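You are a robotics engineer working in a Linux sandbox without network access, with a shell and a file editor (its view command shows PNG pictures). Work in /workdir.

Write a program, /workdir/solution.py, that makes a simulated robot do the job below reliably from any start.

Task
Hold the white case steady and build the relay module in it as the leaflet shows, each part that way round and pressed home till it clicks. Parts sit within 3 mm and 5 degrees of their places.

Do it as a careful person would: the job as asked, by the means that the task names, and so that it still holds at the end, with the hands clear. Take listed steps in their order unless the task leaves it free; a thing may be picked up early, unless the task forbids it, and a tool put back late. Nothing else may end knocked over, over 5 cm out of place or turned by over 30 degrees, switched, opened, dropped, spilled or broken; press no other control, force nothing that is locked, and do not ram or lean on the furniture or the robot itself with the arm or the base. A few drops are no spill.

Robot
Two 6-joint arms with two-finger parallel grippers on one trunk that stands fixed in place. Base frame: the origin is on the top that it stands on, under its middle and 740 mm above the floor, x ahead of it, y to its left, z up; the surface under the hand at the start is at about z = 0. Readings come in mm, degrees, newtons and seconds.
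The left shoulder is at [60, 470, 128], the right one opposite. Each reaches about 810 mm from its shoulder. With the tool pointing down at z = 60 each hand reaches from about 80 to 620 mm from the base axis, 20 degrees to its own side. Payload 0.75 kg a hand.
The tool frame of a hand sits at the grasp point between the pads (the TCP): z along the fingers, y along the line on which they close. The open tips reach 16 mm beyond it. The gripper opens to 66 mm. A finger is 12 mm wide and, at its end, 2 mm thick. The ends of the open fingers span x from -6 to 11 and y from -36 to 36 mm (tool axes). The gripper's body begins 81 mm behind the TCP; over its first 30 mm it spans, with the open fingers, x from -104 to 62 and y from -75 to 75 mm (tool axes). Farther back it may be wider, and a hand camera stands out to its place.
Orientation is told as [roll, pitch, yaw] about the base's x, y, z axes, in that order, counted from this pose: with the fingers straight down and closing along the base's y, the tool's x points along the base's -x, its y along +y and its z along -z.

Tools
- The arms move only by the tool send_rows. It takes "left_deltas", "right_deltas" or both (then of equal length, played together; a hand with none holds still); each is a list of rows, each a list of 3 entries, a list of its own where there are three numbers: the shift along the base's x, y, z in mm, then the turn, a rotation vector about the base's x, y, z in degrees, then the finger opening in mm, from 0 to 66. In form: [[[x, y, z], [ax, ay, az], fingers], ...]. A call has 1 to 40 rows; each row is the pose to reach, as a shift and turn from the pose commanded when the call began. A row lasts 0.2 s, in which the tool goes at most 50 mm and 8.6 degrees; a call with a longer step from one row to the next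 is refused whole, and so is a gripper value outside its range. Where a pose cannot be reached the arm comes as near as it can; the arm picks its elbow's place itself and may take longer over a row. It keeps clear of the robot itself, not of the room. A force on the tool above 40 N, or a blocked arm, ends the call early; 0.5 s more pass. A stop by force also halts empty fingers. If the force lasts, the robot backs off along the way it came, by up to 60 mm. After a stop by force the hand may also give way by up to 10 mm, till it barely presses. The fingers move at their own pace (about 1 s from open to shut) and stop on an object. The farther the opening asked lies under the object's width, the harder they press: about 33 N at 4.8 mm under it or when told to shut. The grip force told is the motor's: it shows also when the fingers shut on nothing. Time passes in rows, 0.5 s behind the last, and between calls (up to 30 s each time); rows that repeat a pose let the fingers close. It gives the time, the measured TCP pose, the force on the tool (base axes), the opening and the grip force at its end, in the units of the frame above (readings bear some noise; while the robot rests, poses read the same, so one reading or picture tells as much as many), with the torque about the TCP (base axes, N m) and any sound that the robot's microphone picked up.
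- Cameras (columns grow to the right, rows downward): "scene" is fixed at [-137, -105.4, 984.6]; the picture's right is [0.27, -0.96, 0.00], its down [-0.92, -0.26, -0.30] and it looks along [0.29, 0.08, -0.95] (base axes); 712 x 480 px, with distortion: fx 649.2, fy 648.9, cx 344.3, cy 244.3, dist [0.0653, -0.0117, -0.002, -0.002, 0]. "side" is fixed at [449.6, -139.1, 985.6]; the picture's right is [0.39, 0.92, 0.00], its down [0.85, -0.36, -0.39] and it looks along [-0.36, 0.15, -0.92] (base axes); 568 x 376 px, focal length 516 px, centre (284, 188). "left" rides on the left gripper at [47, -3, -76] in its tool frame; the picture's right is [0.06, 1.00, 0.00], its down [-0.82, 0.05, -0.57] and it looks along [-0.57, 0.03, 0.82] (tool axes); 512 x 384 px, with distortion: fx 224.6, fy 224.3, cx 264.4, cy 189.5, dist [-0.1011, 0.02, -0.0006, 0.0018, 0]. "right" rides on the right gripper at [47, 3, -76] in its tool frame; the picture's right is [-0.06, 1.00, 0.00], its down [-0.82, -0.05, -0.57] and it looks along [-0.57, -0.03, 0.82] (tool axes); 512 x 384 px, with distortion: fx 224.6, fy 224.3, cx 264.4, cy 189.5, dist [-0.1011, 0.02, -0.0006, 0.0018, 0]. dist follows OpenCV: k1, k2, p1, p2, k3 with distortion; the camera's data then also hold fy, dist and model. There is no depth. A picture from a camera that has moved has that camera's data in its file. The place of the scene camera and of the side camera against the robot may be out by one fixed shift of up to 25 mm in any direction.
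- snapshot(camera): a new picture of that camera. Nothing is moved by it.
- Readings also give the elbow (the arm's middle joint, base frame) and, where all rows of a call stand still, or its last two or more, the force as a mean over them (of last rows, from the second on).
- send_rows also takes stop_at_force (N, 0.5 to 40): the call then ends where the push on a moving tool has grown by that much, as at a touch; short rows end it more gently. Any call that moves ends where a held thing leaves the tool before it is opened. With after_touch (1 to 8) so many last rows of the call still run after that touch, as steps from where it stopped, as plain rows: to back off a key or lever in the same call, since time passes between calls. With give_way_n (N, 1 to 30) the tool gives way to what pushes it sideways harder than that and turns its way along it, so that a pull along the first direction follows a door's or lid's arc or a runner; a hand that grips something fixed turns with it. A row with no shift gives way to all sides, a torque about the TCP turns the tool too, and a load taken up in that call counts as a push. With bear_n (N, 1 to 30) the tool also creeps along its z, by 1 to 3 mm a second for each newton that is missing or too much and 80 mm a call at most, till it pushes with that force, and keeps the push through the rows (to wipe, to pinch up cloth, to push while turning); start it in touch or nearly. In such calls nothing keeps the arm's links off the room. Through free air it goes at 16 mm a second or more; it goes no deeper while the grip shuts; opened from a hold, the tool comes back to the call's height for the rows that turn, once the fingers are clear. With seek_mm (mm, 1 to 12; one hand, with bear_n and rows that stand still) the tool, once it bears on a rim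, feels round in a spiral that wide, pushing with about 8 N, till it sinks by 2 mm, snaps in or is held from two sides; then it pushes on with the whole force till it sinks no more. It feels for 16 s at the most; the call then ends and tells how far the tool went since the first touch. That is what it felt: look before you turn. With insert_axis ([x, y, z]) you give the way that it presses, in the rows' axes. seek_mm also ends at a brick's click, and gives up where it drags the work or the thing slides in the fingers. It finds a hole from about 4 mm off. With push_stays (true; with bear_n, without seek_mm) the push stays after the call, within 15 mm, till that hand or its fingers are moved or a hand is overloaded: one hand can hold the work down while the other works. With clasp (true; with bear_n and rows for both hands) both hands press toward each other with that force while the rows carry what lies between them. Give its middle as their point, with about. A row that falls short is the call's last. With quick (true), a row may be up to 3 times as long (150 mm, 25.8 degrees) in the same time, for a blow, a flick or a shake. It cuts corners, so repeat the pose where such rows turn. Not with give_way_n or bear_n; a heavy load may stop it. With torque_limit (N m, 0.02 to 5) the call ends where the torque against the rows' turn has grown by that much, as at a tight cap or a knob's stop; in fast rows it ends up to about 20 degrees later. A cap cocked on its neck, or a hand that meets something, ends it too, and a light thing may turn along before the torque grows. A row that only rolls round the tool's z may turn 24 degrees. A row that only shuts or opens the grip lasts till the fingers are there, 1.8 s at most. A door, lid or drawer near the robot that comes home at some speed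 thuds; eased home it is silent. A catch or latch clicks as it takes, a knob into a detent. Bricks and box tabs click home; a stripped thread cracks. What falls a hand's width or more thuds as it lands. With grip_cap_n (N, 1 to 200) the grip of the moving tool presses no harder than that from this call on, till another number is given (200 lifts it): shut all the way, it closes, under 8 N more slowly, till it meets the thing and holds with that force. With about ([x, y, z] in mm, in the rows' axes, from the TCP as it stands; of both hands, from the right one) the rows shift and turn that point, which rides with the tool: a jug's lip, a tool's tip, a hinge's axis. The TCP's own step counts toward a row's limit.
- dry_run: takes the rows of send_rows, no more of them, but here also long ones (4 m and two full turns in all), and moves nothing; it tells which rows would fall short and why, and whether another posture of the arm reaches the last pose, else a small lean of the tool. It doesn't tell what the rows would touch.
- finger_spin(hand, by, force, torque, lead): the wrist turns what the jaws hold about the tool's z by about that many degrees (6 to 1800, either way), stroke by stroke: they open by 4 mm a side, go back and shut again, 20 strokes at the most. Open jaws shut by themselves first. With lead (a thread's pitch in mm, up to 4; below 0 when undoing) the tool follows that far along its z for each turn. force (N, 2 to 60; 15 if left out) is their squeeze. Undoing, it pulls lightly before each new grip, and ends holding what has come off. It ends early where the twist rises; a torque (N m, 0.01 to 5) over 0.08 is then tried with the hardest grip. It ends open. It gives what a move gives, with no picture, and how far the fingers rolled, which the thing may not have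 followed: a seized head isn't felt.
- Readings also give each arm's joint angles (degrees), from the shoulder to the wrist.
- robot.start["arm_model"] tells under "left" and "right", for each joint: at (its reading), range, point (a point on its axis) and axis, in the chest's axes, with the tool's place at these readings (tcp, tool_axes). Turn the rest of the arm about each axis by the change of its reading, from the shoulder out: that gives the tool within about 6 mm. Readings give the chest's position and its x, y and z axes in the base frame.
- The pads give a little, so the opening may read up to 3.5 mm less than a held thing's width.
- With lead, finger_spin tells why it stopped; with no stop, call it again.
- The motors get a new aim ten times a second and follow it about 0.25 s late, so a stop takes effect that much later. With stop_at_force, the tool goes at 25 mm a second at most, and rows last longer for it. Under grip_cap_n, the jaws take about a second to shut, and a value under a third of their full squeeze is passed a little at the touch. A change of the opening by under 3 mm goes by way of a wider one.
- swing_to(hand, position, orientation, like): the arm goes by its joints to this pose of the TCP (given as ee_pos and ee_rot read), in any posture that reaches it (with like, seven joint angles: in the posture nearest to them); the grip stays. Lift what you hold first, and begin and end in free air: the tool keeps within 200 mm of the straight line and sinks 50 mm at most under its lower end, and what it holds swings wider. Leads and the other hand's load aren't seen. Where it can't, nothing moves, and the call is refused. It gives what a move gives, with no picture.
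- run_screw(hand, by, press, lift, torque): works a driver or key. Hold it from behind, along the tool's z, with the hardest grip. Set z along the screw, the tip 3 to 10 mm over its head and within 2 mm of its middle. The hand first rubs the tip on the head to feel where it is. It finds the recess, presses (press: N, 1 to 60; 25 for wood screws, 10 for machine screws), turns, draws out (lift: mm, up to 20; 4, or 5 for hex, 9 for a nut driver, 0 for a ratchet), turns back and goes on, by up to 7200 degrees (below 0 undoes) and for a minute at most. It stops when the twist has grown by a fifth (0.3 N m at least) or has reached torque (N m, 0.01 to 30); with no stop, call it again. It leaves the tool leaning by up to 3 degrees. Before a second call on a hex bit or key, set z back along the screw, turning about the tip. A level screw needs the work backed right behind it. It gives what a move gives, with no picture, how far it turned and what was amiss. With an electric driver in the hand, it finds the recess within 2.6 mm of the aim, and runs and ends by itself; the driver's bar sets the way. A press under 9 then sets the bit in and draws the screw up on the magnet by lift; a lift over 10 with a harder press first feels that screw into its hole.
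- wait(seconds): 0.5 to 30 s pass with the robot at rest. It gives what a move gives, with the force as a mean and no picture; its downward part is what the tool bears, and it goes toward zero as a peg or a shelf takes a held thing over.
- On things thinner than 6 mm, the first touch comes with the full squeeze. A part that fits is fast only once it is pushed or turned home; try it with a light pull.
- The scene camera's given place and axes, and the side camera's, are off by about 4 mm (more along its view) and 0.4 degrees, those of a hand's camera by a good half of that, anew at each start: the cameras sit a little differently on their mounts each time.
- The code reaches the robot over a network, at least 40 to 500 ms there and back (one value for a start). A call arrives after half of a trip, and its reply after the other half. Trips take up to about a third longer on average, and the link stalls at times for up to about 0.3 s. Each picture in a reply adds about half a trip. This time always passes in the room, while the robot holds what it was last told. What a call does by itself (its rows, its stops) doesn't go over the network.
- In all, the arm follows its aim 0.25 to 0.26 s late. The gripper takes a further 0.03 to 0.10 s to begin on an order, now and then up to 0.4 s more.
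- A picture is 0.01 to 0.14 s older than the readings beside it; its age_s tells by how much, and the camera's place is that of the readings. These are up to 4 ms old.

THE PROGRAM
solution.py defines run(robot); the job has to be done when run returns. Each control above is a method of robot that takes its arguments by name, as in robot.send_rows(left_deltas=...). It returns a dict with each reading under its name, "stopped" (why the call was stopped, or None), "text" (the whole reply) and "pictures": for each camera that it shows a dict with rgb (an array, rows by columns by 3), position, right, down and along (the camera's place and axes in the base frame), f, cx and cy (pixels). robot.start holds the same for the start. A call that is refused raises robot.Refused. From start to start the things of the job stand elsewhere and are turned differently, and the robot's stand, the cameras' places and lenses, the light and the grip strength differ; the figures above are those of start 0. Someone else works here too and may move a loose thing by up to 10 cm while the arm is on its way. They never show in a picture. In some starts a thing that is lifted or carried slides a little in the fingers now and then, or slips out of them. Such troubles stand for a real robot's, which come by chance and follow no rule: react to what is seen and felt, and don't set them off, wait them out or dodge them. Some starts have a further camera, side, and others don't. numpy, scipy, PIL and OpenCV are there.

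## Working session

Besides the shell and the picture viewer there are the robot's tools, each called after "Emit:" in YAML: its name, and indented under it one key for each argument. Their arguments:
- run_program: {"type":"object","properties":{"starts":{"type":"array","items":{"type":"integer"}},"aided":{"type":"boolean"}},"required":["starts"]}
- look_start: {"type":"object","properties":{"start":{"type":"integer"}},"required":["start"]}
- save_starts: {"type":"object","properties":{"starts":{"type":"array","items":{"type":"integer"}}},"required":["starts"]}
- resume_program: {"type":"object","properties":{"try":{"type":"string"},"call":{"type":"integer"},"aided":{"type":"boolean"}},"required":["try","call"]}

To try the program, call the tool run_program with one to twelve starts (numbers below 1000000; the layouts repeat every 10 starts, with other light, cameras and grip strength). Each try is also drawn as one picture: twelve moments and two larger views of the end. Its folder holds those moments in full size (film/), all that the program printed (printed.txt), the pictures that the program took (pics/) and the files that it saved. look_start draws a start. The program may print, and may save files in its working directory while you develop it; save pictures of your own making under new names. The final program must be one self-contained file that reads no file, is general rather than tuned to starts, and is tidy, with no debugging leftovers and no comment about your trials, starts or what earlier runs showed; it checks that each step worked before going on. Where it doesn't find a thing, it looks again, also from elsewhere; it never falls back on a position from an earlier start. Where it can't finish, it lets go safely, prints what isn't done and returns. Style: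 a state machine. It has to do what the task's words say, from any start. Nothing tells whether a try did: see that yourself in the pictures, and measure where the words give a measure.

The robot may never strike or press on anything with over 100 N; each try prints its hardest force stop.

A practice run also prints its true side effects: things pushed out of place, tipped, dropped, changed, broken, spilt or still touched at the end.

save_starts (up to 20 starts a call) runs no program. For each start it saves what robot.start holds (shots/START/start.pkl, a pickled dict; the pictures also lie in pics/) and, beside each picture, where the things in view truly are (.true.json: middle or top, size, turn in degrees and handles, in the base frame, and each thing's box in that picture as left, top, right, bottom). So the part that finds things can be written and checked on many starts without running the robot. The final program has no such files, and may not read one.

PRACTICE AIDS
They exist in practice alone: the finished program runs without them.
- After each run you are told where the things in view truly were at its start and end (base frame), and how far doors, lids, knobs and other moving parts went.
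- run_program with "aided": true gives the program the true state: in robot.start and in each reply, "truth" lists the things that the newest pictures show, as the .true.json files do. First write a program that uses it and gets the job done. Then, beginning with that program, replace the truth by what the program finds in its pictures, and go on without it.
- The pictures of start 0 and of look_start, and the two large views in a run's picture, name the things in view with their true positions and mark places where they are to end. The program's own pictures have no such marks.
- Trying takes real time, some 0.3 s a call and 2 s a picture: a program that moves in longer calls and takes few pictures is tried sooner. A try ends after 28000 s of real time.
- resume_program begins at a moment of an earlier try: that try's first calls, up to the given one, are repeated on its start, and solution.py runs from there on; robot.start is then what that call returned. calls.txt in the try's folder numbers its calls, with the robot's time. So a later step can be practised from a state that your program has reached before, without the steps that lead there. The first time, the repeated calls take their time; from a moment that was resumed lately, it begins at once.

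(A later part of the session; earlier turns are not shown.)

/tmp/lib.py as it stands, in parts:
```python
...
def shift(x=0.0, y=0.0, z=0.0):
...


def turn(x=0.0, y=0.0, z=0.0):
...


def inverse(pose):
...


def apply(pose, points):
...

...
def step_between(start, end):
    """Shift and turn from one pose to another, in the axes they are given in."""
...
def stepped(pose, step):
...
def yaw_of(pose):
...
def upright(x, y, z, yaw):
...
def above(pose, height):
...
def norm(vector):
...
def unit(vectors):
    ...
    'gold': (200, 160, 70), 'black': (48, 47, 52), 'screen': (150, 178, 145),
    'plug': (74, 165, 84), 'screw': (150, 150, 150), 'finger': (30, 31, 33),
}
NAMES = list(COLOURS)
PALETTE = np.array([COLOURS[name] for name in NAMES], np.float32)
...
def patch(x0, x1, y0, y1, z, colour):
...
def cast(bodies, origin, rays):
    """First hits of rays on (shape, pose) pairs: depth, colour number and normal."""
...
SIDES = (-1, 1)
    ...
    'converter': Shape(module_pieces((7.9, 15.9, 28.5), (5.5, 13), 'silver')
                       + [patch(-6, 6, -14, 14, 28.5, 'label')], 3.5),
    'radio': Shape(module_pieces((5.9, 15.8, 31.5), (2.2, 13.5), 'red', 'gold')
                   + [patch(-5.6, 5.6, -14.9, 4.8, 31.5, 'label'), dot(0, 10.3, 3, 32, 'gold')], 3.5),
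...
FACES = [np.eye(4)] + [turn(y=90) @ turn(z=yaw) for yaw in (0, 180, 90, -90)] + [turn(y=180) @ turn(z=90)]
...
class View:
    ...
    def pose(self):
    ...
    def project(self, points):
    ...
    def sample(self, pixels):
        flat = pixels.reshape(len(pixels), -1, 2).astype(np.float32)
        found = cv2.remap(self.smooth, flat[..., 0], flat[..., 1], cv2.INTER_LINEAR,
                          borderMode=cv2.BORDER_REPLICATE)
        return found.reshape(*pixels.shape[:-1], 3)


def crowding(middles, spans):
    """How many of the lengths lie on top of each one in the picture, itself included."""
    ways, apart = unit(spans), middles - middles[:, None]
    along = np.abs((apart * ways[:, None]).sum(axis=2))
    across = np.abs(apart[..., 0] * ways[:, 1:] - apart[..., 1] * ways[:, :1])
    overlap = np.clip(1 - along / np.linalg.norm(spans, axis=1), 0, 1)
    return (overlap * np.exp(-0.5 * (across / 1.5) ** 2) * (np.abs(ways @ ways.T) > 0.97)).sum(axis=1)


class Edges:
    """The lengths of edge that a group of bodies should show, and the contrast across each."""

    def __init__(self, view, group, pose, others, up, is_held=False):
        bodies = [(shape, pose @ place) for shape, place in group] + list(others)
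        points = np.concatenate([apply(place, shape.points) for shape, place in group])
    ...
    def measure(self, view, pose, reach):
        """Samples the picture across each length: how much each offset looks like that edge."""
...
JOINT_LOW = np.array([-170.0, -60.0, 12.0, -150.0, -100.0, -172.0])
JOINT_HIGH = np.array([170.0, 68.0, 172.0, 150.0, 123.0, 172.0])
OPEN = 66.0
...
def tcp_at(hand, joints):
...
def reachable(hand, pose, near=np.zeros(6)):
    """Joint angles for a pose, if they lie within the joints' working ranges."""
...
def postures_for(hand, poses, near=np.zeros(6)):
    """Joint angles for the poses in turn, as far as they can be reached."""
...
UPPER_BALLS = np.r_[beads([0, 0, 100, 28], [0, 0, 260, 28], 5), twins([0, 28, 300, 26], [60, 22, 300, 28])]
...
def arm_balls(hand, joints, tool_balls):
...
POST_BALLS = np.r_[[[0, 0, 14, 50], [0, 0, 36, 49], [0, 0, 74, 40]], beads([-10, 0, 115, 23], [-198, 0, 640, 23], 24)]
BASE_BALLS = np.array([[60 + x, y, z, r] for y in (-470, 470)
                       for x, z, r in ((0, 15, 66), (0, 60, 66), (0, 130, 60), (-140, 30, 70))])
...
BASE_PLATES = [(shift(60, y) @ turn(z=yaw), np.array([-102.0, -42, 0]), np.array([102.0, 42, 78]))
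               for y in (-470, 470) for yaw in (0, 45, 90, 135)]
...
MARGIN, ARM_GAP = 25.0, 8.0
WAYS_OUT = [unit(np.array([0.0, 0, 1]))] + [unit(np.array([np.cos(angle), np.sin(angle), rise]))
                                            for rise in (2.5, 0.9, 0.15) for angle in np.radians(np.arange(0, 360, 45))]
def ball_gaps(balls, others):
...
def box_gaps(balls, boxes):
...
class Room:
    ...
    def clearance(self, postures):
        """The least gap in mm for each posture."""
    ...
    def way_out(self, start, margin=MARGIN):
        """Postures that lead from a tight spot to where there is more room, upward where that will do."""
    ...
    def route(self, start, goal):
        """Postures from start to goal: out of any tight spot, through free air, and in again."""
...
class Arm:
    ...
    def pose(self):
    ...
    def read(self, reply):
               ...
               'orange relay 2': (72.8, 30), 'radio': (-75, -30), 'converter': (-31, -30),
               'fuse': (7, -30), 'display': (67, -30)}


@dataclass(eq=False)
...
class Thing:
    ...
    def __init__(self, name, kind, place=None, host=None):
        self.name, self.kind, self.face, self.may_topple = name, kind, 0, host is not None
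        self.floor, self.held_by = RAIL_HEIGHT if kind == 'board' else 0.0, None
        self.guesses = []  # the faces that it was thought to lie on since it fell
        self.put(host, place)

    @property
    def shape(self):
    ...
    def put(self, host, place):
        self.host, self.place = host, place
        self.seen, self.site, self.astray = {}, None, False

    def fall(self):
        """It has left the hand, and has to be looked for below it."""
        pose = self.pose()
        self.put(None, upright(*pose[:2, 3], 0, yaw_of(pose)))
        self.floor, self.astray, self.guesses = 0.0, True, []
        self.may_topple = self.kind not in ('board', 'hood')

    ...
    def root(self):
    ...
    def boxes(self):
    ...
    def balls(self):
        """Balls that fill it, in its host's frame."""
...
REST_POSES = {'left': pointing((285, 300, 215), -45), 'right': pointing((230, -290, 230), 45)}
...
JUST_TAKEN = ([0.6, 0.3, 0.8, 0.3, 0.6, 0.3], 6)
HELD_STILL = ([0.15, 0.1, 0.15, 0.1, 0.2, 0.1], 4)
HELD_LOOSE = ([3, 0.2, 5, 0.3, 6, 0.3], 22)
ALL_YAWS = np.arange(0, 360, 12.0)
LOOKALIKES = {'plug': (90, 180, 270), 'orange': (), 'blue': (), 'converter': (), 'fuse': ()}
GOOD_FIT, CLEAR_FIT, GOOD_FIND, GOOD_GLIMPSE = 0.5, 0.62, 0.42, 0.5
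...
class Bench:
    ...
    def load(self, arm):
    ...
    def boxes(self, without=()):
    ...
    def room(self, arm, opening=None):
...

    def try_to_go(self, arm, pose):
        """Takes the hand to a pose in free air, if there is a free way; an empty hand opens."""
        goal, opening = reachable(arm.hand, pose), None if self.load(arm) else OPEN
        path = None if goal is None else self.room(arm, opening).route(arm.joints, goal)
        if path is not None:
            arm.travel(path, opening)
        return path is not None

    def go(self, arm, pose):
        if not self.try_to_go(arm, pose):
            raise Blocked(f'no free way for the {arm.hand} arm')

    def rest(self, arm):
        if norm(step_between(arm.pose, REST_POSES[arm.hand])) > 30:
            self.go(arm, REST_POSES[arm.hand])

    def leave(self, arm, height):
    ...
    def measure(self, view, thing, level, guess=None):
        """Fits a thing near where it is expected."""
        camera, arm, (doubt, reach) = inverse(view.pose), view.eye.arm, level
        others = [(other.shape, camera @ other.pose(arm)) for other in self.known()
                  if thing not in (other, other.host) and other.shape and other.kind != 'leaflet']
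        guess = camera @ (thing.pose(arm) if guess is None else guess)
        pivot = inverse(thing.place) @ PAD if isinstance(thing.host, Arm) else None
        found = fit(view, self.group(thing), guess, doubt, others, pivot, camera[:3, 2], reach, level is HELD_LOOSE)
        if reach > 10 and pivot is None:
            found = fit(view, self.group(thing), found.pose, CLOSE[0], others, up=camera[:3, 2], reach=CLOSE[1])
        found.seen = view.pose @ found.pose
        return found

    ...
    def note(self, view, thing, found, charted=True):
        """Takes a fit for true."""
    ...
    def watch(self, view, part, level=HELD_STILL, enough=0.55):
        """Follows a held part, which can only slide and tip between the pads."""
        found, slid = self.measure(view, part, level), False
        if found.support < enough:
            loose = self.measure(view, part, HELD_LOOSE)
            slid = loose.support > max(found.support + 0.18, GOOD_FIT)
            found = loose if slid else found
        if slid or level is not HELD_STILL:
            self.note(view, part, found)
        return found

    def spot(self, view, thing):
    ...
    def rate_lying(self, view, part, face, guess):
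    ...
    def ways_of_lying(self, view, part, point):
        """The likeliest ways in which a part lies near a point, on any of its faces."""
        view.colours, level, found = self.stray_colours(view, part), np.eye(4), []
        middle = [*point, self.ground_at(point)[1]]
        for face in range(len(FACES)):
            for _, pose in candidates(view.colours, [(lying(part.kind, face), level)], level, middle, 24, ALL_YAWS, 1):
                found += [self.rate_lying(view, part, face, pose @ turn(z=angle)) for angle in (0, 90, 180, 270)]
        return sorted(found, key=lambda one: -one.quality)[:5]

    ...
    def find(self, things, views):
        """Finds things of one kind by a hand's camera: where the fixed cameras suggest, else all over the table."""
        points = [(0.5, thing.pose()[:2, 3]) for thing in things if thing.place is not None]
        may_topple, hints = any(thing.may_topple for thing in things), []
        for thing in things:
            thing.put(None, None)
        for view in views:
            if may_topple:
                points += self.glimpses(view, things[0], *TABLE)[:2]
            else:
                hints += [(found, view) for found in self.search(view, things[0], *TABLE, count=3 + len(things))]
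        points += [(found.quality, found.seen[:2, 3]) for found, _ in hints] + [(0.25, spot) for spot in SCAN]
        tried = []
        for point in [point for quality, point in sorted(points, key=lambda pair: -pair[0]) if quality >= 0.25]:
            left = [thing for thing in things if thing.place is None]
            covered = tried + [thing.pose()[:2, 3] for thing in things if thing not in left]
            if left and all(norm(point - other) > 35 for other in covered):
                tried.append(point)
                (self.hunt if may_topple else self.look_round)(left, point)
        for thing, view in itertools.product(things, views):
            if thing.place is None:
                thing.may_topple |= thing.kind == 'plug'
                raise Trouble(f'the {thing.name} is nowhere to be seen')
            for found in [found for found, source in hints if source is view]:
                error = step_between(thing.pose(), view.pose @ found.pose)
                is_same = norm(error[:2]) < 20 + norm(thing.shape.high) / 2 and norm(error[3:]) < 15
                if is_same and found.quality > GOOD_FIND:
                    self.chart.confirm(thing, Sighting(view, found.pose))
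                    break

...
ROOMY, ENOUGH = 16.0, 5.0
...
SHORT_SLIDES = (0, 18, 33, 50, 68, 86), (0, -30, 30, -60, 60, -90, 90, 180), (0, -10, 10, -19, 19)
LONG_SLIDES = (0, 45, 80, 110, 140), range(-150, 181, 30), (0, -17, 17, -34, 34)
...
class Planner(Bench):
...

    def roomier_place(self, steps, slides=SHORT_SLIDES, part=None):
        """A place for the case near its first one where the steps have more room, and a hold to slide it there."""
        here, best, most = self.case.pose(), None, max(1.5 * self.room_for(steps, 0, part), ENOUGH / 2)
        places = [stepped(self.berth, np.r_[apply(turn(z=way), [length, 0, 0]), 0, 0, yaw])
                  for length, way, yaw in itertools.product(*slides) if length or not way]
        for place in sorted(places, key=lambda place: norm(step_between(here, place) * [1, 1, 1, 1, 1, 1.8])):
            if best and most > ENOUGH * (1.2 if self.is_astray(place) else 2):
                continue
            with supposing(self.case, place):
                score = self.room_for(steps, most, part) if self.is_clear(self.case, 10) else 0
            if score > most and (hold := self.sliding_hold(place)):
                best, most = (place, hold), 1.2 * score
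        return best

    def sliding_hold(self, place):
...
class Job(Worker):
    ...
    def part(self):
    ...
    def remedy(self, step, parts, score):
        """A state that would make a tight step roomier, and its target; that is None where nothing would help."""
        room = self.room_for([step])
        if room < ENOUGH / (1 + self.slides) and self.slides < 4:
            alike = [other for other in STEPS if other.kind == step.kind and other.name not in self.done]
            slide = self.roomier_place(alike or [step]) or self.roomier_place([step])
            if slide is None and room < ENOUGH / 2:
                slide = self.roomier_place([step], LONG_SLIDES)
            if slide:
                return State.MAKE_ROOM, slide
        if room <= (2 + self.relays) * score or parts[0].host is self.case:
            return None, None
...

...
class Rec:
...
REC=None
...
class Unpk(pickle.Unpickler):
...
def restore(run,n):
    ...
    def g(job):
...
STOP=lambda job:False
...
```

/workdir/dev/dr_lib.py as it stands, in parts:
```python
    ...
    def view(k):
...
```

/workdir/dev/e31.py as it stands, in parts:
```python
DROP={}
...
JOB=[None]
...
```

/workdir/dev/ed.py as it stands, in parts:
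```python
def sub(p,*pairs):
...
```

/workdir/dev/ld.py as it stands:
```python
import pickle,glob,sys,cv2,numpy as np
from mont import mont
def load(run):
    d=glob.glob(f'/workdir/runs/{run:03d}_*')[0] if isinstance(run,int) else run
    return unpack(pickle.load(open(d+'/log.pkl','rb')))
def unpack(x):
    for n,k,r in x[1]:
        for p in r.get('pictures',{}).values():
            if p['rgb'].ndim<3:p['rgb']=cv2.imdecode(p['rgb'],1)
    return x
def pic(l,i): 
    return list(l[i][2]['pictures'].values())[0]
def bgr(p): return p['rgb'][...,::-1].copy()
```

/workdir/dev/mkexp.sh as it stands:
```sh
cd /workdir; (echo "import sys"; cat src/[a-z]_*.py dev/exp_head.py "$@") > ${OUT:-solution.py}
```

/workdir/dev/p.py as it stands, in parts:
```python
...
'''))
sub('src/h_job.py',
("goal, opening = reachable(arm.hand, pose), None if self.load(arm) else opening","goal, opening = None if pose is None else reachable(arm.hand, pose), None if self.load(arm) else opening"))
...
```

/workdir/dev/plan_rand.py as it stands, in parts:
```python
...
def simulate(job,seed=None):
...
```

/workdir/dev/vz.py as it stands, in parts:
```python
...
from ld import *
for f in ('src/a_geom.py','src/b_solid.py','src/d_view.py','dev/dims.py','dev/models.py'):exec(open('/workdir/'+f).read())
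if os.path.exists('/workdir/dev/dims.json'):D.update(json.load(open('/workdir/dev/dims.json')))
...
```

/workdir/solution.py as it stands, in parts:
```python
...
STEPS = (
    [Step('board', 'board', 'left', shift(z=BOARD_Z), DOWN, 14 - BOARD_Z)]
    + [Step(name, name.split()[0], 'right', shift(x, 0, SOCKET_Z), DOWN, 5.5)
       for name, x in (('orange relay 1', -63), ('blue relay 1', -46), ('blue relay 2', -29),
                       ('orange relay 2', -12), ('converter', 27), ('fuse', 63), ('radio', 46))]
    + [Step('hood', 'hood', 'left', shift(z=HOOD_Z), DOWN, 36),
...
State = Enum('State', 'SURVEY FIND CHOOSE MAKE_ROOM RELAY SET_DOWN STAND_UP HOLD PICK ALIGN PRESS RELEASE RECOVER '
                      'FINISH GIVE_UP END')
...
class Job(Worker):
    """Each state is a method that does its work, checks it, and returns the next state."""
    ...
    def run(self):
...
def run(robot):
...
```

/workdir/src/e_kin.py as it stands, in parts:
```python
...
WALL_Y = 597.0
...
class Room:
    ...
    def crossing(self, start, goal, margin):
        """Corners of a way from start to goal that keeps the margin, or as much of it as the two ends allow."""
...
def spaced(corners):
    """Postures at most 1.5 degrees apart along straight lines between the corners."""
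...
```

```bash
cd /workdir/dev; python - <<'EOF'
from ed import sub
sub('src/c_models.py',("""                       + [patch(-6, 6, -14, 14, 28.5, 'label')], 3.5),""",
"""                       + [patch(-6, 6, -14, 14, 28.5, 'label')]
                       + [patch(-1.9, 1.9, side * 3.6, side * 11.4, 28.6, 'print') for side in SIDES], 3.5),"""))
sub('src/b_solid.py',("""'finger': (30, 31, 33),
}""","""'finger': (30, 31, 33),
    'print': (150, 150, 152),
}"""))
sub('src/d_view.py',("""        return found.reshape(*pixels.shape[:-1], 3)

""",'''        return found.reshape(*pixels.shape[:-1], 3)

    def relief(self, points):
        """How the brightness changes from row to row at these points, as a unit vector."""
        upper, lower = (self.sample(self.project(points) + [0, way]).mean(axis=1) + 25 for way in (-1.5, 1.5))
        return unit(np.log(upper / lower).clip(-0.15, 0.15))


def likeness(shape, view, pose, first_view, first_pose):
    """How well the pattern on a held thing, at a pose in one view, agrees with that in the first view of it."""
    rays = unit(np.stack(np.meshgrid(np.arange(-0.4, 0.4, 0.012), np.arange(-0.7, 0.5, 0.005), 1), -1).reshape(-1, 3))
    depth, colour, _ = cast([(shape, pose)] + view.fingers, np.zeros(3), rays)
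    own = np.isfinite(depth) & (colour != NAMES.index('finger'))
    points = rays[own] * depth[own, None]
    return view.relief(points) @ first_view.relief(apply(first_pose @ inverse(pose), points)) if own.any() else 0.0

'''))
sub('src/g_things.py',("""        self.guesses = []  # the faces that it was thought to lie on since it fell
""","""        self.guesses = []  # the faces that it was thought to lie on since it fell
        self.last_attitude = np.eye(3)
"""),
("""        self.seen, self.site, self.astray = {}, None, False
""","""        self.seen, self.site, self.first_look, self.astray = {}, None, None, False

    def forget(self):
        \"\"\"Its place is unknown from now on.\"\"\"
        if self.root().place is not None:
            self.last_attitude = (self.pose() @ FACES[self.face])[:3, :3]
        self.put(None, None)

    def may_lie(self, face, pose):
        \"\"\"A part that looks alike both ways round is taken to have turned the shorter way since it was last seen.\"\"\"
        change = self.last_attitude.T @ (pose @ FACES[face])[:3, :3]
        return self.kind not in TWO_WAY_KINDS or change[0, 0] + change[1, 1] >= 0
"""),
("""        pose = self.pose()
        self.put(None, upright(*pose[:2, 3], 0, yaw_of(pose)))
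""","""        self.put(None, above(self.pose(), -self.pose()[2, 3]))
"""),
("""               'fuse': (7, -30), 'display': (67, -30)}
""","""               'fuse': (7, -30), 'display': (67, -30)}
TWO_WAY_KINDS = ('orange', 'blue', 'converter', 'fuse')
"""))
sub('src/h_job.py',("""HELD_LOOSE = ([3, 0.2, 5, 0.3, 6, 0.3], 22)
""","""HELD_LOOSE = ([3, 0.2, 5, 0.3, 1.2, 0.3], 22), ([3, 0.2, 5, 0.3, 6, 0.3], 22)  # slid, and tipped as well
"""),("level is HELD_LOOSE)","level in HELD_LOOSE)"),
("LOOKALIKES = {'plug': (90, 180, 270), 'orange': (), 'blue': (), 'converter': (), 'fuse': ()}","LOOKALIKES = {'plug': (90, 180, 270), **dict.fromkeys(TWO_WAY_KINDS, ())}"),
("""        found, slid = self.measure(view, part, level), False
        if found.support < enough:
            loose = self.measure(view, part, HELD_LOOSE)
            slid = loose.support > max(found.support + 0.18, GOOD_FIT)
            found = loose if slid else found
        if slid or level is not HELD_STILL:
            self.note(view, part, found)
        return found
""","""        best = still = self.measure(view, part, level)

        def worth(found):
            alike = likeness(part.shape, view, found.pose, *part.first_look) if part.first_look else 0.0
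            tipped = norm(step_between(still.pose, found.pose)[3:])
            return found.support + alike / 2 - (0.16 + 0.008 * tipped) * (found is not still)

        if still.support < enough:
            slid = [self.measure(view, part, loose) for loose in HELD_LOOSE]
            best = max([still] + [found for found in slid if found.support > GOOD_FIT], key=worth)
        if best is not still or level is JUST_TAKEN:
            self.note(view, part, best)
        if level is JUST_TAKEN:
            part.first_look = view, best.pose
"""),
("""                found += [self.rate_lying(view, part, face, pose @ turn(z=angle)) for angle in (0, 90, 180, 270)]
""","""                guesses = [pose @ turn(z=angle) for angle in (0, 90, 180, 270)]
                found += [self.rate_lying(view, part, face, guess) for guess in guesses if part.may_lie(face, guess)]
"""),
("""        for thing in things:
            thing.put(None, None)
""","""        for thing in things:
            thing.forget()
"""))
sub('src/i_plan.py',("def roomier_place(self, steps, slides=SHORT_SLIDES, part=None):","def roomier_place(self, steps, slides=SHORT_SLIDES, part=None, share=1.0):"),
('''"""A place for the case near its first one where the steps have more room, and a hold to slide it there."""''',
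'''"""A place near the case's berth where the steps have more room, or a share of the way there, and a hold."""'''),
("""            if score > most and (hold := self.sliding_hold(place)):
                best, most = (place, hold), 1.2 * score
""","""            goal = stepped(here, share * step_between(here, place))
            if score > most and (hold := self.sliding_hold(goal)):
                best, most = (goal, hold), 1.2 * score
"""))
sub('src/k_job.py',("""            if slide is None and room < ENOUGH / 2:
                slide = self.roomier_place([step], LONG_SLIDES)
""","""            for share in (1.0, 0.5, 0.25) if room < ENOUGH / 2 else ():
                slide = slide or self.roomier_place([step], LONG_SLIDES, share=share)
"""))
EOF
cd ..; OUT=/tmp/lib.py sh dev/mkexp.sh dev/e35.py; cd dev; cat > /tmp/t125.py <<'EOF'
import sys
sys.argv=['x','[]']
exec(open('plan_rand.py').read().split("if __name__")[0])
r=R();r.start=pickle.load(open('/workdir/shots/5/start.pkl','rb'));r.Refused=Exception;REC=Rec(r)
job=restore('060_start125',381);job.hold=None;t0=time.time()
print(simulate(job),time.time()-t0)
EOF
timeout 200 python /tmp/t125.py; grep -n "def stepped" -A8 ../src/a_geom.py; grep -n "def step_between" -A6 ../src/a_geom.py;grep -n "def unit" -A4 ../src/a_geom.py; grep -n "def yaw_of" -A4 ../src/a_geom.py; sed -n 60,175p ../src/d_wsearch.py | grep -n "FAMILY" 
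```

```text
(np.float64(4.4711521990680145), ['ROOMcase[10,-6,9]15', 'ROOMcase[0,-86,10]12', 'Rh16', 'fro4.5', 'ROOMcase[0,-68,10]16', 'Rh16', 'Rh16', 'BACK ok']) 18.669134855270386
65:def stepped(pose, step):
66-    return shift(*(pose[:3, 3] + step[:3])) @ turn(*step[3:]) @ shift(*-pose[:3, 3]) @ pose
67-
68-
69-def yaw_of(pose):
70-    return np.degrees(np.arctan2(pose[1, 0], pose[0, 0]))
71-
72-
73-def wrapped(angle):
59:def step_between(start, end):
60-    """Shift and turn from one pose to another, in the axes they are given in."""
61-    angles = Rotation.from_matrix(end[:3, :3] @ start[:3, :3].T).as_rotvec(degrees=True)
62-    return np.r_[end[:3, 3] - start[:3, 3], angles]
63-
64-
65-def stepped(pose, step):
89:def unit(vectors):
90-    return vectors / np.maximum(np.linalg.norm(vectors, axis=-1, keepdims=True), 1e-9)
91-
92-
69:def yaw_of(pose):
70-    return np.degrees(np.arctan2(pose[1, 0], pose[0, 0]))
71-
72-
73-def wrapped(angle):
5:        hit = np.isfinite(depth) if family is None else FAMILY[colour] == family
59:    family, part = FAMILY[colour], 4 * FAMILY[colour]
```

```bash
cd /workdir/dev; sed -n '/^class Room/,$p' ../src/e_kin.py; python sh.py 060_start126 500 sc=1.5; python - <<'EOF'
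from ld import *
s,l=load('/workdir/runs/060_start126')
for i in range(495,532):
    n,k,r=l[i]
    if n=='send_rows' and 'left_deltas' in k:print(i+1,len(k['left_deltas']),np.round(r.get('left_ee_pos',0)),np.round(r.get('left_ee_rot',0)),r.get('left_contact_force'),r.get('left_joint angles'))
EOF
```

```text
class Room:
    """What one arm, with what it holds, has to keep clear of."""

    def __init__(self, hand, tool_balls, boxes, balls=NO_BALLS, load_balls=NO_BALLS):
        self.hand, self.tool_balls, self.loaded = hand, np.r_[tool_balls, load_balls], len(load_balls)
        self.boxes, self.balls = BASE_PLATES + boxes, np.r_[POST_BALLS, BASE_BALLS, balls]

    def clearance(self, postures):
        """The least gap in mm for each posture."""
        whole = arm_balls(self.hand, np.atleast_2d(postures), self.tool_balls)
        upper_arm, balls = np.split(whole, [len(UPPER_BALLS)], axis=1)
        gripper = whole[:, -len(self.tool_balls):]
        gaps = np.minimum(np.minimum(ball_gaps(balls, self.balls), box_gaps(balls, self.boxes)),
                          balls[..., 2] - balls[..., 3])
        if self.loaded:
            load = np.s_[:, -self.loaded:]
            gaps[load] = np.minimum(gaps[load], ball_gaps(balls[load], SHOULDER_BALLS))
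        own = np.linalg.norm(gripper[:, :, None, :3] - upper_arm[:, None, :, :3], axis=-1)
        own = own - gripper[:, :, None, 3] - upper_arm[:, None, :, 3]
        return np.min([gaps.min(axis=1), (WALL_Y - whole[..., 1] - whole[..., 3]).min(axis=1), own.min(axis=(1, 2))],
                      axis=0)

    def way_out(self, start, margin=MARGIN):
        """Postures that lead from a tight spot to where there is more room, upward where that will do."""
        path, lengths = [start], np.arange(6, 73, 6)
        for _ in range(3):
            here, pose, best = self.clearance(path[-1])[0], tcp_at(self.hand, path[-1]), (1.0, [])
            for way in WAYS_OUT if here < margin - 2 else ():
                leg = postures_for(self.hand, [shift(*way * length) @ pose for length in lengths], path[-1])
                gaps = self.clearance([path[-1], *leg])
                dips = np.maximum.accumulate(np.maximum(min(here, 12) - gaps, 0))
                effort = np.r_[0, lengths][:len(gaps)] * (0.16 - 0.14 * way[2])
                gains = np.minimum(gaps, margin) - here - 8 * dips - effort
                best = max(best, (gains.max(), leg[:gains.argmax()]), key=lambda pair: pair[0])
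            path += best[1]
        return path

    def route(self, start, goal):
        """Postures from start to goal: out of any tight spot, through free air, and in again."""
        out, back = self.way_out(start), self.way_out(goal)
        for first, last, margin in ((out, back, MARGIN), ([start], [goal], MARGIN), (out, back, MARGIN / 2)):
            corners = self.crossing(first[-1], last[-1], margin)
            if corners is not None:
                return spaced([*first, *corners, *last[::-1]])
        return None

    def crossing(self, start, goal, margin):
        """Corners of a way from start to goal that keeps the margin, or as much of it as the two ends allow."""
        ends = np.minimum(self.clearance([start, goal]) - 2, margin)
        random = np.random.default_rng(1)

        def raised(joints, height):
            pose = shift(*random.normal(size=2) * height / 4, height) @ tcp_at(self.hand, joints)
            found = reachable(self.hand, pose, joints)
            return joints if found is None or abs(found[5] - joints[5]) > 90 else found

        def is_free(path):
            spots = tcp_at(self.hand, path)[:, :3, 3]
            away = np.linalg.norm(spots[:, None] - spots[[0, -1]], axis=2)
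            needed = np.minimum((ends + 0.15 * away).min(axis=1), margin)
            return all((self.clearance(path[k::5]) >= needed[k::5]).all() for k in range(min(5, len(path))))

        for attempt in range(160):
            heights = random.uniform(0.3, 1, size=2) * min(40 + 15 * attempt, 260)
            corners = [raised(start, heights[0]), raised(goal, heights[1])] if attempt else []
            if attempt > 12 and attempt % 2:
                middle = np.mean(corners, axis=0) + random.normal(size=6) * [15, 10, 10, 8, 15, 50]
                corners.insert(1, np.clip(middle, JOINT_LOW, JOINT_HIGH))
            if is_free(spaced([start, *corners, goal])):
                return corners
        return None


def spaced(corners):
    """Postures at most 1.5 degrees apart along straight lines between the corners."""
    rates = np.array([1, 1, 1, 0.6, 0.6, 0.4]) / 1.5
    return np.concatenate([corners[:1]] + [np.linspace(a, b, int(np.abs((b - a) * rates).max()) + 2)[1:]
                                           for a, b in zip(corners, corners[1:])])
497 29 [ 98.  55. 188.] [-20. -51. -60.] [0.2, -8.5, 0.1] [84.9, -14.2, 0.0, 129.4, -1.0, 11.1, 16.2]
499 6 [174. 201.  72.] [ -2. -56. -55.] [-1.4, -7.5, -4.2] [80.0, -17.7, 0.0, 163.9, 45.4, -27.5, -27.5]
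502 1 [174. 202.  72.] [ -2. -56. -54.] [1.6, -4.1, -2.5] [80.0, -17.8, 0.0, 164.0, 45.4, -27.5, -27.3]
503 1 [173. 200.  72.] [ -2. -56. -55.] [-0.2, -1.6, 0.2] [80.0, -17.8, 0.0, 164.0, 44.4, -27.7, -26.6]
504 1 [173. 200.  72.] [ -2. -57. -55.] [0.4, -1.0, 0.5] [80.0, -17.8, 0.0, 164.0, 44.4, -27.7, -26.6]
505 5 [174. 177.  76.] [ -2. -57. -54.] [1.1, 5.6, 1.4] [81.5, -13.8, 0.0, 159.7, 46.9, -28.2, -27.9]
509 1 [174. 176.  77.] [ -2. -57. -55.] [-2.8, -0.6, -2.0] [81.5, -13.8, 0.0, 159.5, 46.7, -28.2, -28.0]
510 1 [174. 176.  77.] [ -2. -57. -55.] [-1.5, -0.4, -1.8] [81.5, -13.8, 0.0, 159.5, 46.7, -28.2, -28.0]
513 1 [174. 175.  78.] [ -2. -57. -55.] [-1.1, -0.4, -0.8] [81.4, -13.8, 0.0, 159.4, 46.7, -28.2, -28.0]
516 1 [174. 175.  78.] [ -2. -57. -55.] [-2.2, -0.1, -1.4] [81.3, -13.9, 0.0, 159.4, 46.4, -28.2, -27.9]
517 1 [174. 175.  78.] [ -2. -57. -55.] [-2.4, 0.7, -3.8] [81.3, -13.9, 0.0, 159.4, 46.4, -28.2, -27.9]
520 1 [174. 174.  79.] [ -2. -57. -55.] [-1.3, -1.0, -0.8] [81.2, -13.9, 0.0, 159.3, 46.1, -28.2, -27.8]
521 1 [174. 174.  79.] [ -2. -57. -55.] [-1.7, 0.1, -1.6] [81.2, -13.9, 0.0, 159.3, 46.1, -28.2, -27.8]
524 1 [175. 174.  79.] [ -2. -57. -55.] [-0.9, -0.1, -1.1] [81.2, -13.9, 0.0, 159.3, 46.1, -28.2, -27.8]
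527 1 [174. 173.  80.] [ -2. -58. -55.] [0.4, 0.4, 1.0] [81.1, -14.0, 0.0, 159.2, 45.2, -28.1, -27.2]
528 1 [174. 173.  80.] [ -2. -58. -56.] [-1.6, 0.1, -2.2] [81.1, -14.0, 0.0, 159.2, 44.9, -28.1, -27.2]
529 1 [174. 173.  80.] [ -2. -58. -56.] [-2.6, -0.2, -0.7] [81.0, -14.0, 0.0, 159.2, 44.9, -28.1, -27.2]
530 3 [169. 172.  82.] [ -2. -58. -56.] [3.5, -7.0, -3.3] [83.0, -14.2, 0.0, 159.2, 48.2, -29.0, -29.2]
532 6 [139.  97. 129.] [-19. -58. -51.] [-1.6, 7.1, -0.5] [81.9, -13.0, 0.0, 146.3, 29.1, -15.2, -12.5]
```

View /workdir/v/a.png

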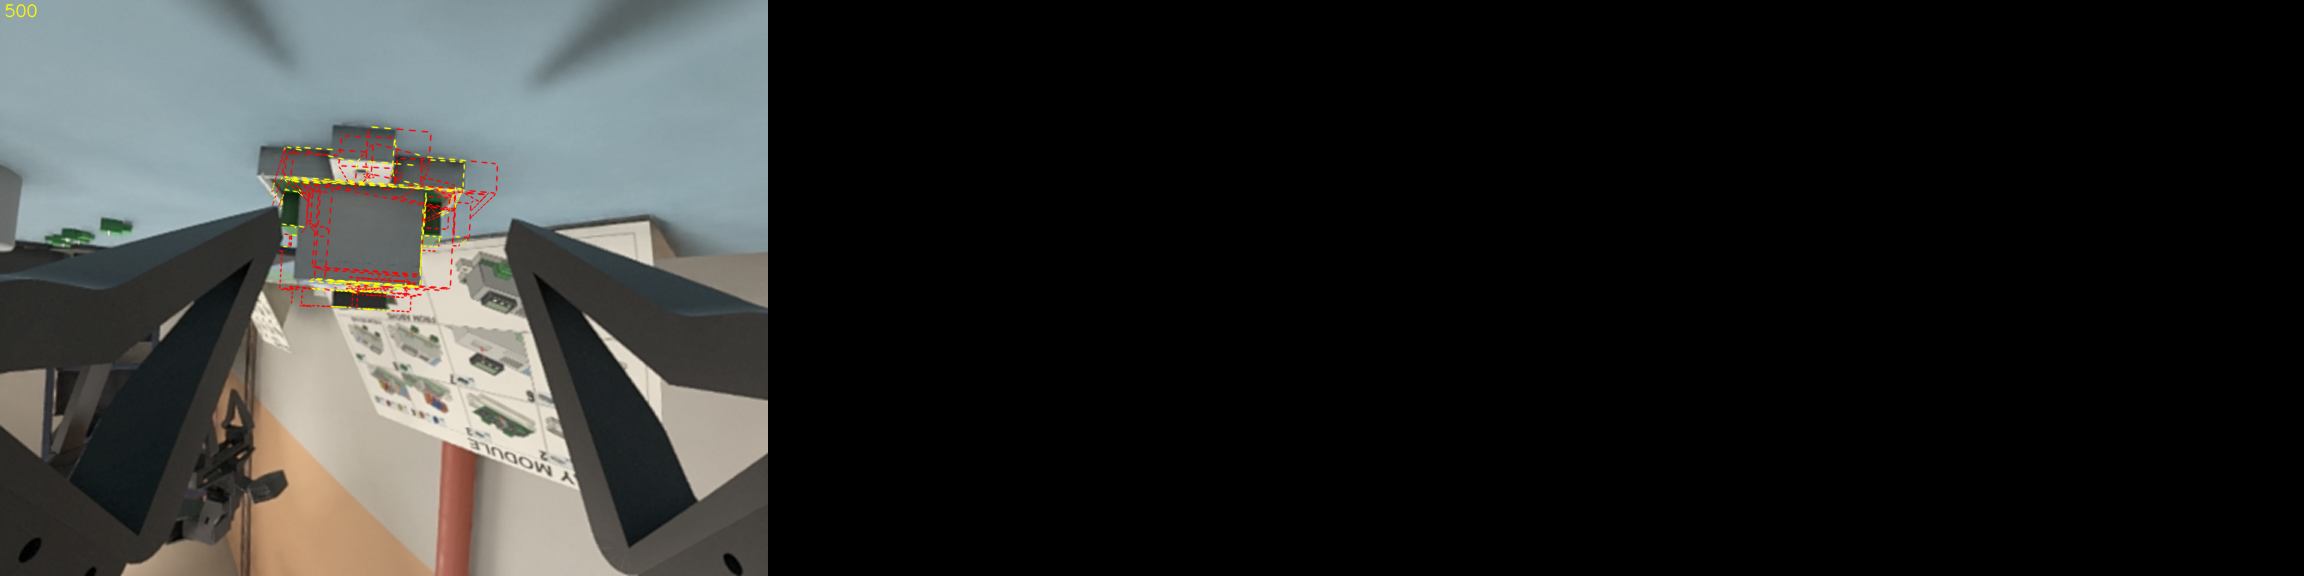

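```bash
cd /workdir/dev; cat > /tmp/t126.py <<'EOF'
import sys
sys.argv=['x','[]']
exec(open('plan_rand.py').read().split("if __name__")[0])
r=R();r.start=pickle.load(open('/workdir/shots/6/start.pkl','rb'));r.Refused=Exception;REC=Rec(r)
job=restore('060_start126',511);arm=job.arms['left'];room=job.room(arm,OPEN);goal=reachable('left',REST_POSES['left'])
print(MARGIN,arm.joints,room.clearance([arm.joints,goal]),JOINT_LOW,JOINT_HIGH)
out=room.way_out(arm.joints);print(len(out),room.clearance(out),tcp_at('left',out[-1])[:3,3]);print(WAYS_OUT.round(1) if hasattr(WAYS_OUT,'round') else WAYS_OUT)
def why(q):
    whole=arm_balls('left',np.atleast_2d(q),room.tool_balls);up,balls=np.split(whole,[len(UPPER_BALLS)],axis=1);g=whole[:,-len(room.tool_balls):]
    own=np.linalg.norm(g[:,:,None,:3]-up[:,None,:,:3],axis=-1)-g[:,:,None,3]-up[:,None,:,3]
    return [round(float(x),1) for x in(ball_gaps(balls,POST_BALLS).min(),ball_gaps(balls,BASE_BALLS).min(),ball_gaps(balls,room.balls[len(POST_BALLS)+len(BASE_BALLS):]).min(),box_gaps(balls,BASE_PLATES).min(),box_gaps(balls,room.boxes[len(BASE_PLATES):]).min(),own.min())]
print(why(arm.joints))
for way in WAYS_OUT:
    leg=postures_for('left',[shift(*way*k)@arm.pose for k in range(6,73,6)],arm.joints);print(np.round(way,1),room.clearance([arm.joints,*leg]).round())
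real=np.random.default_rng
for seed in range(1,7):
    np.random.default_rng=lambda s:real(seed);t0=time.time();p=room.route(arm.joints,goal);print(seed,p is not None,f'{time.time()-t0:.1f}')
EOF
timeout 200 python /tmp/t126.py
```

```text
25.0 [ 80.4 -13.7 159.7  46.4 -24.8 -30. ] [24.1 33.4] [-170.  -60.   12. -150. -100. -172.] [170.  68. 172. 150. 123. 172.]
1 [24.1] [170.2 180.2  67.2]
[array([0., 0., 1.]), array([0.4, 0. , 0.9]), array([0.3, 0.3, 0.9]), array([0. , 0.4, 0.9]), array([-0.3,  0.3,  0.9]), array([-0.4,  0. ,  0.9]), array([-0.3, -0.3,  0.9]), array([-0. , -0.4,  0.9]), array([ 0.3, -0.3,  0.9]), array([0.7, 0. , 0.7]), array([0.5, 0.5, 0.7]), array([0. , 0.7, 0.7]), array([-0.5,  0.5,  0.7]), array([-0.7,  0. ,  0.7]), array([-0.5, -0.5,  0.7]), array([-0. , -0.7,  0.7]), array([ 0.5, -0.5,  0.7]), array([1. , 0. , 0.1]), array([0.7, 0.7, 0.1]), array([0. , 1. , 0.1]), array([-0.7,  0.7,  0.1]), array([-1. ,  0. ,  0.1]), array([-0.7, -0.7,  0.1]), array([-0. , -1. ,  0.1]), array([ 0.7, -0.7,  0.1])]
[157.0, 53.1, 421.5, 77.3, 24.1, 185.4]
[0. 0. 1.] [ 24.  17.   9.   1.  -6. -13. -20. -26. -32. -38. -43. -48. -52.]
[0.4 0.  0.9] [ 24.  18.  11.   4.  -3.  -9. -14. -20. -24. -29. -33. -36. -40.]
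[0.3 0.3 0.9] [ 24.  16.   7.  -2. -10. -18. -26. -33. -40. -46. -52. -57. -62.]
[0.  0.4 0.9] [ 24.  16.   5.  -5. -14. -24. -33. -41. -49. -57. -65. -72. -79.]
[-0.3  0.3  0.9] [ 24.  16.   7.  -3. -12. -21. -29. -37. -45. -52. -59. -65. -71.]
[-0.4  0.   0.9] [ 24.  18.  10.   2.  -5. -12. -18. -24. -29. -35. -39. -44. -48.]
[-0.3 -0.3  0.9] [ 24.  19.  13.   8.   2.  -3.  -7. -11. -15. -19. -22. -25. -27.]
[-0.  -0.4  0.9] [ 24.  20.  15.  10.   5.   1.  -2.  -6.  -9. -12. -14. -17. -19.]
[ 0.3 -0.3  0.9] [ 24.  20.  14.   8.   3.  -1.  -5.  -9. -13. -16. -19. -21. -23.]
[0.7 0.  0.7] [ 24.  21.  16.  11.   7.   3.   0.  -2.  -5.  -7.  -8. -10. -10.]
[0.5 0.5 0.7] [ 24.  17.   9.   0.  -7. -15. -22. -28. -34. -40. -44. -48. -51.]
[0.  0.7 0.7] [ 24.  16.   5.  -6. -16. -27. -38. -48. -58. -68. -78. -87. -96.]
[-0.5  0.5  0.7] [ 24.  17.   7.  -2. -11. -20. -29. -38. -46. -55. -64. -72. -80.]
[-0.7  0.   0.7] [ 24.  20.  14.   9.   4.  -1.  -6. -11. -16. -21. -25. -29. -32.]
[-0.5 -0.5  0.7] [24. 23. 21. 19. 17. 15. 14. 13. 13. 11. 10.  9.  9.]
[-0.  -0.7  0.7] [24. 21. 19. 18. 17. 17. 19. 22. 22. 23. 23. 24. 25.]
[ 0.5 -0.5  0.7] [24. 20. 18. 16. 15. 15. 17. 16. 16. 15. 15. 15. 16.]
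[1.  0.  0.1] [24. 21. 18. 16. 13. 10.  8.  7.  4.  2.  2.  3.  4.]
[0.7 0.7 0.1] [ 24.  21.  16.  11.   7.   3.  -1.  -4.  -6.  -8. -10. -11. -11.]
[0.  1.  0.1] [ 24.  19.  11.   3.  -5. -13. -22. -31. -40. -49. -58. -67. -77.]
[-0.7  0.7  0.1] [ 24.  20.  14.   8.   2.  -3.  -9. -16. -24. -31. -37. -44. -49.]
[-1.   0.   0.1] [24. 24. 23. 22. 22. 20. 18. 17. 16. 15. 14. 14. 14.]
[-0.7 -0.7  0.1] [24. 23. 22. 20. 19. 18. 17. 16. 15. 15. 16. 20. 24.]
[-0.  -1.   0.1] [24. 19. 14. 10.  5.  3. -1. -0.  0.  1.  2.  3.  4.]
[ 0.7 -0.7  0.1] [24. 18. 13.  7.  3. -1. -0.  1.  3.  5.  6.  6.  6.]
1 False 1.1
2 False 1.1
3 False 1.1
4 False 1.1
5 False 1.1
6 False 1.1
```

```bash
cd /workdir/dev; cat >> /tmp/t126.py <<'EOF'
np.random.default_rng=real
for m in(12.5,10,8,6):
    t0=time.time();c=room.crossing(arm.joints,goal,m);print(m,c is not None and (len(c),room.clearance(spaced([arm.joints,*c,goal])).min()),f'{time.time()-t0:.1f}')
print(WALL_Y,[round(float((WALL_Y-w[:,1]-w[:,3]).min())) for w in arm_balls('left',spaced([arm.joints,goal]),room.tool_balls)[::4]],room.clearance(spaced([arm.joints,goal])[::4]).round())
EOF
sed -i 's/^for seed in range(1,7)/for seed in []/; s/^for way in WAYS_OUT:/for way in []:/' /tmp/t126.py; timeout 200 python /tmp/t126.py | tail -6; grep -n "WALL_Y" -B1 -A1 ../src/e_kin.py | head
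```

```text
[157.0, 53.1, 421.5, 77.3, 24.1, 185.4]
12.5 False 0.4
10 (2, np.float64(10.19218253982235)) 0.3
8 (2, np.float64(10.19218253982235)) 0.3
6 (2, np.float64(10.19218253982235)) 0.3
597.0 [26, 25, 24, 23, 23, 24, 24, 25, 27, 28, 30, 33] [24. 10.  3.  9. 19. 24. 24. 25. 27. 28. 30. 33.]
139-               for y in (-470, 470) for yaw in (0, 45, 90, 135)]
140:WALL_Y = 597.0
141-MARGIN, ARM_GAP = 25.0, 8.0
--
178-        own = own - gripper[:, :, None, 3] - upper_arm[:, None, :, 3]
179:        return np.min([gaps.min(axis=1), (WALL_Y - whole[..., 1] - whole[..., 3]).min(axis=1), own.min(axis=(1, 2))],
180-                      axis=0)
```

```bash
cd /workdir/dev; python - <<'EOF'
from ed import sub
sub('src/e_kin.py',("def route(self, start, goal):","def route(self, start, goal, margin=MARGIN):"),
("""        for first, last, margin in ((out, back, MARGIN), ([start], [goal], MARGIN), (out, back, MARGIN / 2)):
            corners = self.crossing(first[-1], last[-1], margin)
""","""        for first, last, share in ((out, back, 1.0), ([start], [goal], 1.0), (out, back, 0.5)):
            corners = self.crossing(first[-1], last[-1], share * margin)
"""))
sub('src/h_job.py',("def try_to_go(self, arm, pose):","def try_to_go(self, arm, pose, margin=MARGIN):"),(".route(arm.joints, goal)",".route(arm.joints, goal, margin)"),
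("""    def go(self, arm, pose):
        if not self.try_to_go(arm, pose):""","""    def go(self, arm, pose, margin=MARGIN):
        if not self.try_to_go(arm, pose, margin):"""),
("""        if norm(step_between(arm.pose, REST_POSES[arm.hand])) > 30:
            self.go(arm, REST_POSES[arm.hand])
""","""        pose = REST_POSES[arm.hand]
        if norm(step_between(arm.pose, pose)) > 30 and not self.try_to_go(arm, pose):
            self.go(arm, pose, 0.7 * MARGIN)
"""))
EOF
cat e31.py; cd ..; OUT=/tmp/lib.py sh dev/mkexp.sh dev/e35.py; cd dev; (timeout 250 python plan_rand.py "range(1200,1215)" & timeout 250 python plan_test.py "range(10)" | cut -c1-230; wait)
```

```text
DROP={}
_send=Link.call
JOB=[None]
def call(link,control,**a):
    job=JOB[0]
    if control=='send_rows' and job and job.state is State.ALIGN and job.step.name in DROP:
        hand,d=job.step.hand,DROP[job.step.name];rows=a.get(hand+'_deltas');arm=link.arms[hand]
        if rows and job.load(arm):
            far=[k for k,x in enumerate(rows) if norm(x[0])>d]
            if far:
                a[hand+'_deltas']=rows=rows[:far[0]+4]
                for x in rows[far[0]:]:x[2]=66.
                del DROP[job.step.name];_send(link,control,**a)
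                _send(link,'send_rows',**{hand+'_deltas':[[[0,0,0],[0,0,0],0]]})
                arm.aim=arm.read_pose;arm.adrift=True;arm.opening=0.
                raise Blocked('dropped')
            DROP[job.step.name]=max(d-norm(rows[-1][0]),10)
    return _send(link,control,**a)
Link.call=call
_hunt=Bench.hunt
def hunt(job,parts,point):
    _hunt(job,parts,point);p=parts[0]
    T=[(t['name'][-8:],np.round(t['centre']),t['tilt'],t['foot_top_z']) for t in REC.log[-1][2].get('truth',[]) if p.kind in t['name'] and norm(np.array(t['centre'][:2])-point)<150]
    print('hunt',len(REC.log),p.name,point,None if p.place is None else (p.face,p.host and p.host.name,apply(p.pose(),p.shape.middle)),T)
Bench.hunt=hunt
_right=Planner.righting
def righting(job,part):
    t0=time.time();pick,place=_right(job,part);pick and print('righting',part.name,part.face,pick.hand,f'{pick.score:.0f}',desc(pick.grasp),to_twist(place),f'{time.time()-t0:.0f}s');return pick,place
Planner.righting=righting
def drops(r):
    rng=np.random.default_rng(int(r.start['left_ee_pos'][0]*10))
    for k in [rng.choice([1,2,3,4]),*rng.choice([5,6,7,9],2,replace=False),rng.choice([10,11,12,13])]:DROP[STEPS[k].name]=rng.uniform(20,130)
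    print(DROP)
def main(r):
    job=JOB[0]=Job(r);drops(r);job.run()
1200 [122, 9, -100] 6.6 MOVED@9case[148,-36,-103] ROOMcase[74,43,19]15 Rh8 Rh16 ROOMcase[59,34,10]15 BACK ok 12s
1201 [144, 23, -84] 5.1 MOVED@11case[131,93,-83] ROOMcase[43,-74,10]16 Rh16 Rh16 ROOMplug[-11,64,0]14 BACK ok 14s
1202 [125, 48, -101] 4.8 Rt13 MOVED@9case[180,74,-90] Rt13 ROOMcase[0,-50,-19]15 fro4.8 Rh14 Rh16 ROOMplug[-31,57,0]14 BACK ok 13s
1203 [197, 24, -102] 6.9 Rh16 MOVED@11plug[-44,-294,-56] Rh16 Rh16 ROOMcase[-18,0,0]16 4s
1204 [146, 52, -106] 5.4 MOVED@9case[213,27,-94] Rh16 Rh16 ROOMcase[0,-18,-10]15 4s
1205 [180, -8, -106] 6.4 MOVED@0case[152,36,-98] ROOMcase[0,0,-10]15 ROOMcase[29,-16,-10]15 Rh16 Rh16 Rh16 9s
1206 [199, -13, -71] 5.0 MOVED@1tray[247,-312,-109] Rh16 ROOMplug[-18,63,0]15 2s
1207 [139, 10, -66] 5.7 MOVED@8case[177,-27,-80] ROOMcase[16,9,0]15 Rh16 Rh16 6s
1208 [196, 56, -92] 5.4 MOVED@9tray[273,-223,-109] Rh13 Rh15 ROOMcase[16,-29,-19]15 4s
1209 [127, -4, -92] 5.4 MOVED@1case[184,19,-103] Rh16 ROOMcase[-18,0,-10]15 Rh16 Rh16 9s
1210 [192, -5, -88] 3.1 MOVED@0case[250,5,-75] Rt16 Rh16 ROOMcase[-50,0,0]15 Rh16 ROOMplug[59,-28,0]15 bac3.1 BACK ok 5s
1211 [123, 55, -86] 4.5 MOVED@10plug[75,-55,-89] ROOMcase[59,-34,-19]15 fro4.5 Rh9 Rh16 BACK ok 8s
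1212 [133, 47, -107] 6.3 unmoved ROOMcase[43,-25,0]15 Rh16 Rh16 Rh16 BACK ok 7s
0 boa 7H H       hoo 14H H ROOMcase [  9. -16. -10.] right 16 fro 8[y90p-6 y0p-54 e73]H Rh16 fro 9[y90p-24 y180p-45 e70]H Rh16 bac 7[y90p-12 y180p-45 e75]H ROOMcase [  0. -33. -10.] right 16 ROOMplug [-38.  53.   0.] right 15 bac 
1 boa 5H H       hoo 11H H ROOMcase [ 68.   0. -10.] left 15 Rh16 fro 6[y-90p24 y0p-45 e55]H Rh16 fro 7[y90p-6 y180p-54 e85]H Rh16 bac 9[y-90p-0 y180p-54 e67]H bac 5[y90p-18 y0p-45 e55]H 8s
2 boa 7H H       hoo 15H H fro 13[y90p-6 y0p-54 e81]H ROOMcase [ 16. -29. -19.] right 16 Rh16 fro 11[y-90p24 y180p-45 e59]H Rh16 bac 13[y90p-18 y180p-45 e58]H bac 8[y-90p-0 y0p-54 e59]H 10s
3 ROOMcase [  0.   0. -19.] left 16 boa 8H H       hoo 15H H ROOMcase [ 16.  -9. -10.] right 15 fro 7[y90p-30 y0p-50 e46]H Rh13 fro 10[y90p-12 y180p-54 e89]H Rh16 bac 6[y-90p-0 y180p-54 e59]H ROOMplug [34. 56.  0.] right 7 bac 13[
4 boa 9H H       hoo 15H H ROOMcase [ 16. -29. -10.] right 16 fro 6[y90p-6 y0p-54 e85]H Rh16 fro 6[y90p-24 y180p-45 e52]H Rh16 bac 15[y90p-18 y180p-45 e72]H ROOMplug [-10. -64.   0.] right 16 bac 6[y-90p-0 y0p-54 e59]H 10s
5 boa 7H H       hoo 15H H ROOMcase [33.  0.  0.] left 16 Rh16 fro 4[y-90p24 y0p-45 e48]H ROOMcase [  0.   0. -10.] right 10 Rh16 fro 13[y90p-6 y180p-54 e92]H ROOMcase [-18.   0.   0.] right 16 Rh16 bac 8[y-90p-0 y180p-54 e68]H ba
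6 boa 7H ora 9H blu 9      hoo 15H H fro 13[y90p-6 y0p-54 e73]H Rh15 fro 9[y90p-24 y180p-45 e68]H Rh16 bac 15[y90p-18 y180p-45 e79]H ROOMcase [  0. -33. -10.] right 16 bac 8[y-90p-0 y0p-54 e59]H 5s
7 ROOMcase [  0.   0. -10.] left 16 boa 8H H       hoo 15H H ROOMcase [  0. -50. -10.] right 16 fro 6[y90p-24 y0p-45 e52]H ROOMplug [ 18. -62.   0.] right 5 Rh16 fro 13[y90p-6 y180p-54 e85]H Rh16 bac 6[y-90p-0 y180p-54 e57]H bac 1
8 boa 7H ora 7H blu 7 blu 7 ora 8 con 8 fus 8 rad 8 hoo 11H H fro 8[y90p-6 y0p-54 e75]H ROOMcase [18.  0. 10.] right 15 Rh16 fro 9[y-90p24 y180p-45 e64]H Rh16 bac 11[y90p-18 y180p-45 e56]H bac 8[y-90p-0 y0p-54 e60]H 3s
9 boa 7H H       hoo 15H H ROOMcase [ 29. -16.  19.] right 13 Rh16 fro 10[y-90p24 y0p-45 e57]H Rh16 fro 11[y90p-6 y180p-54 e83]H Rh16 bac 9[y-90p-0 y180p-54 e64]H bac 11[y90p-18 y0p-45 e55]H 7s
1213 [174, 31, -112] 6.2 MOVED@0case[223,46,-123] ROOMcase[16,-29,19]15 Rh14 Rh16 ROOMcase[0,0,0]15 Rh15 15s
1214 [164, -3, -82] 5.5 MOVED@1tray[159,-270,-64] ROOMcase[0,0,10]14 ROOMcase[18,0,10]16 Rh16 Rh16 3s
```

```bash
cd /workdir; cat > dev/e36.py <<'EOF'
def drops(r):
    rng=np.random.default_rng(int(r.start['left_ee_pos'][0]*10+r.start['right_ee_pos'][1]*-10))
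    for k in [rng.choice([1,2,3,4]),rng.choice([5,5,6])]:DROP[STEPS[k].name]=rng.uniform(60,130)
    print(DROP)
def main(r):
    global STOP
    job=JOB[0]=Job(r);drops(r);STOP=lambda job:len(job.done)>=8 and job.state is State.CHOOSE
    if int(r.start['left_ee_pos'][0])%2 or r.start['pictures']['scene']['position'][2]<700:job.link.fixed_cameras=['scene'];print('no side')
    job.run()
EOF
sh dev/mkexp.sh dev/e31.py dev/e36.py; python -c "import ast;ast.parse(open('solution.py').read())"
```

```text
(no output)
```

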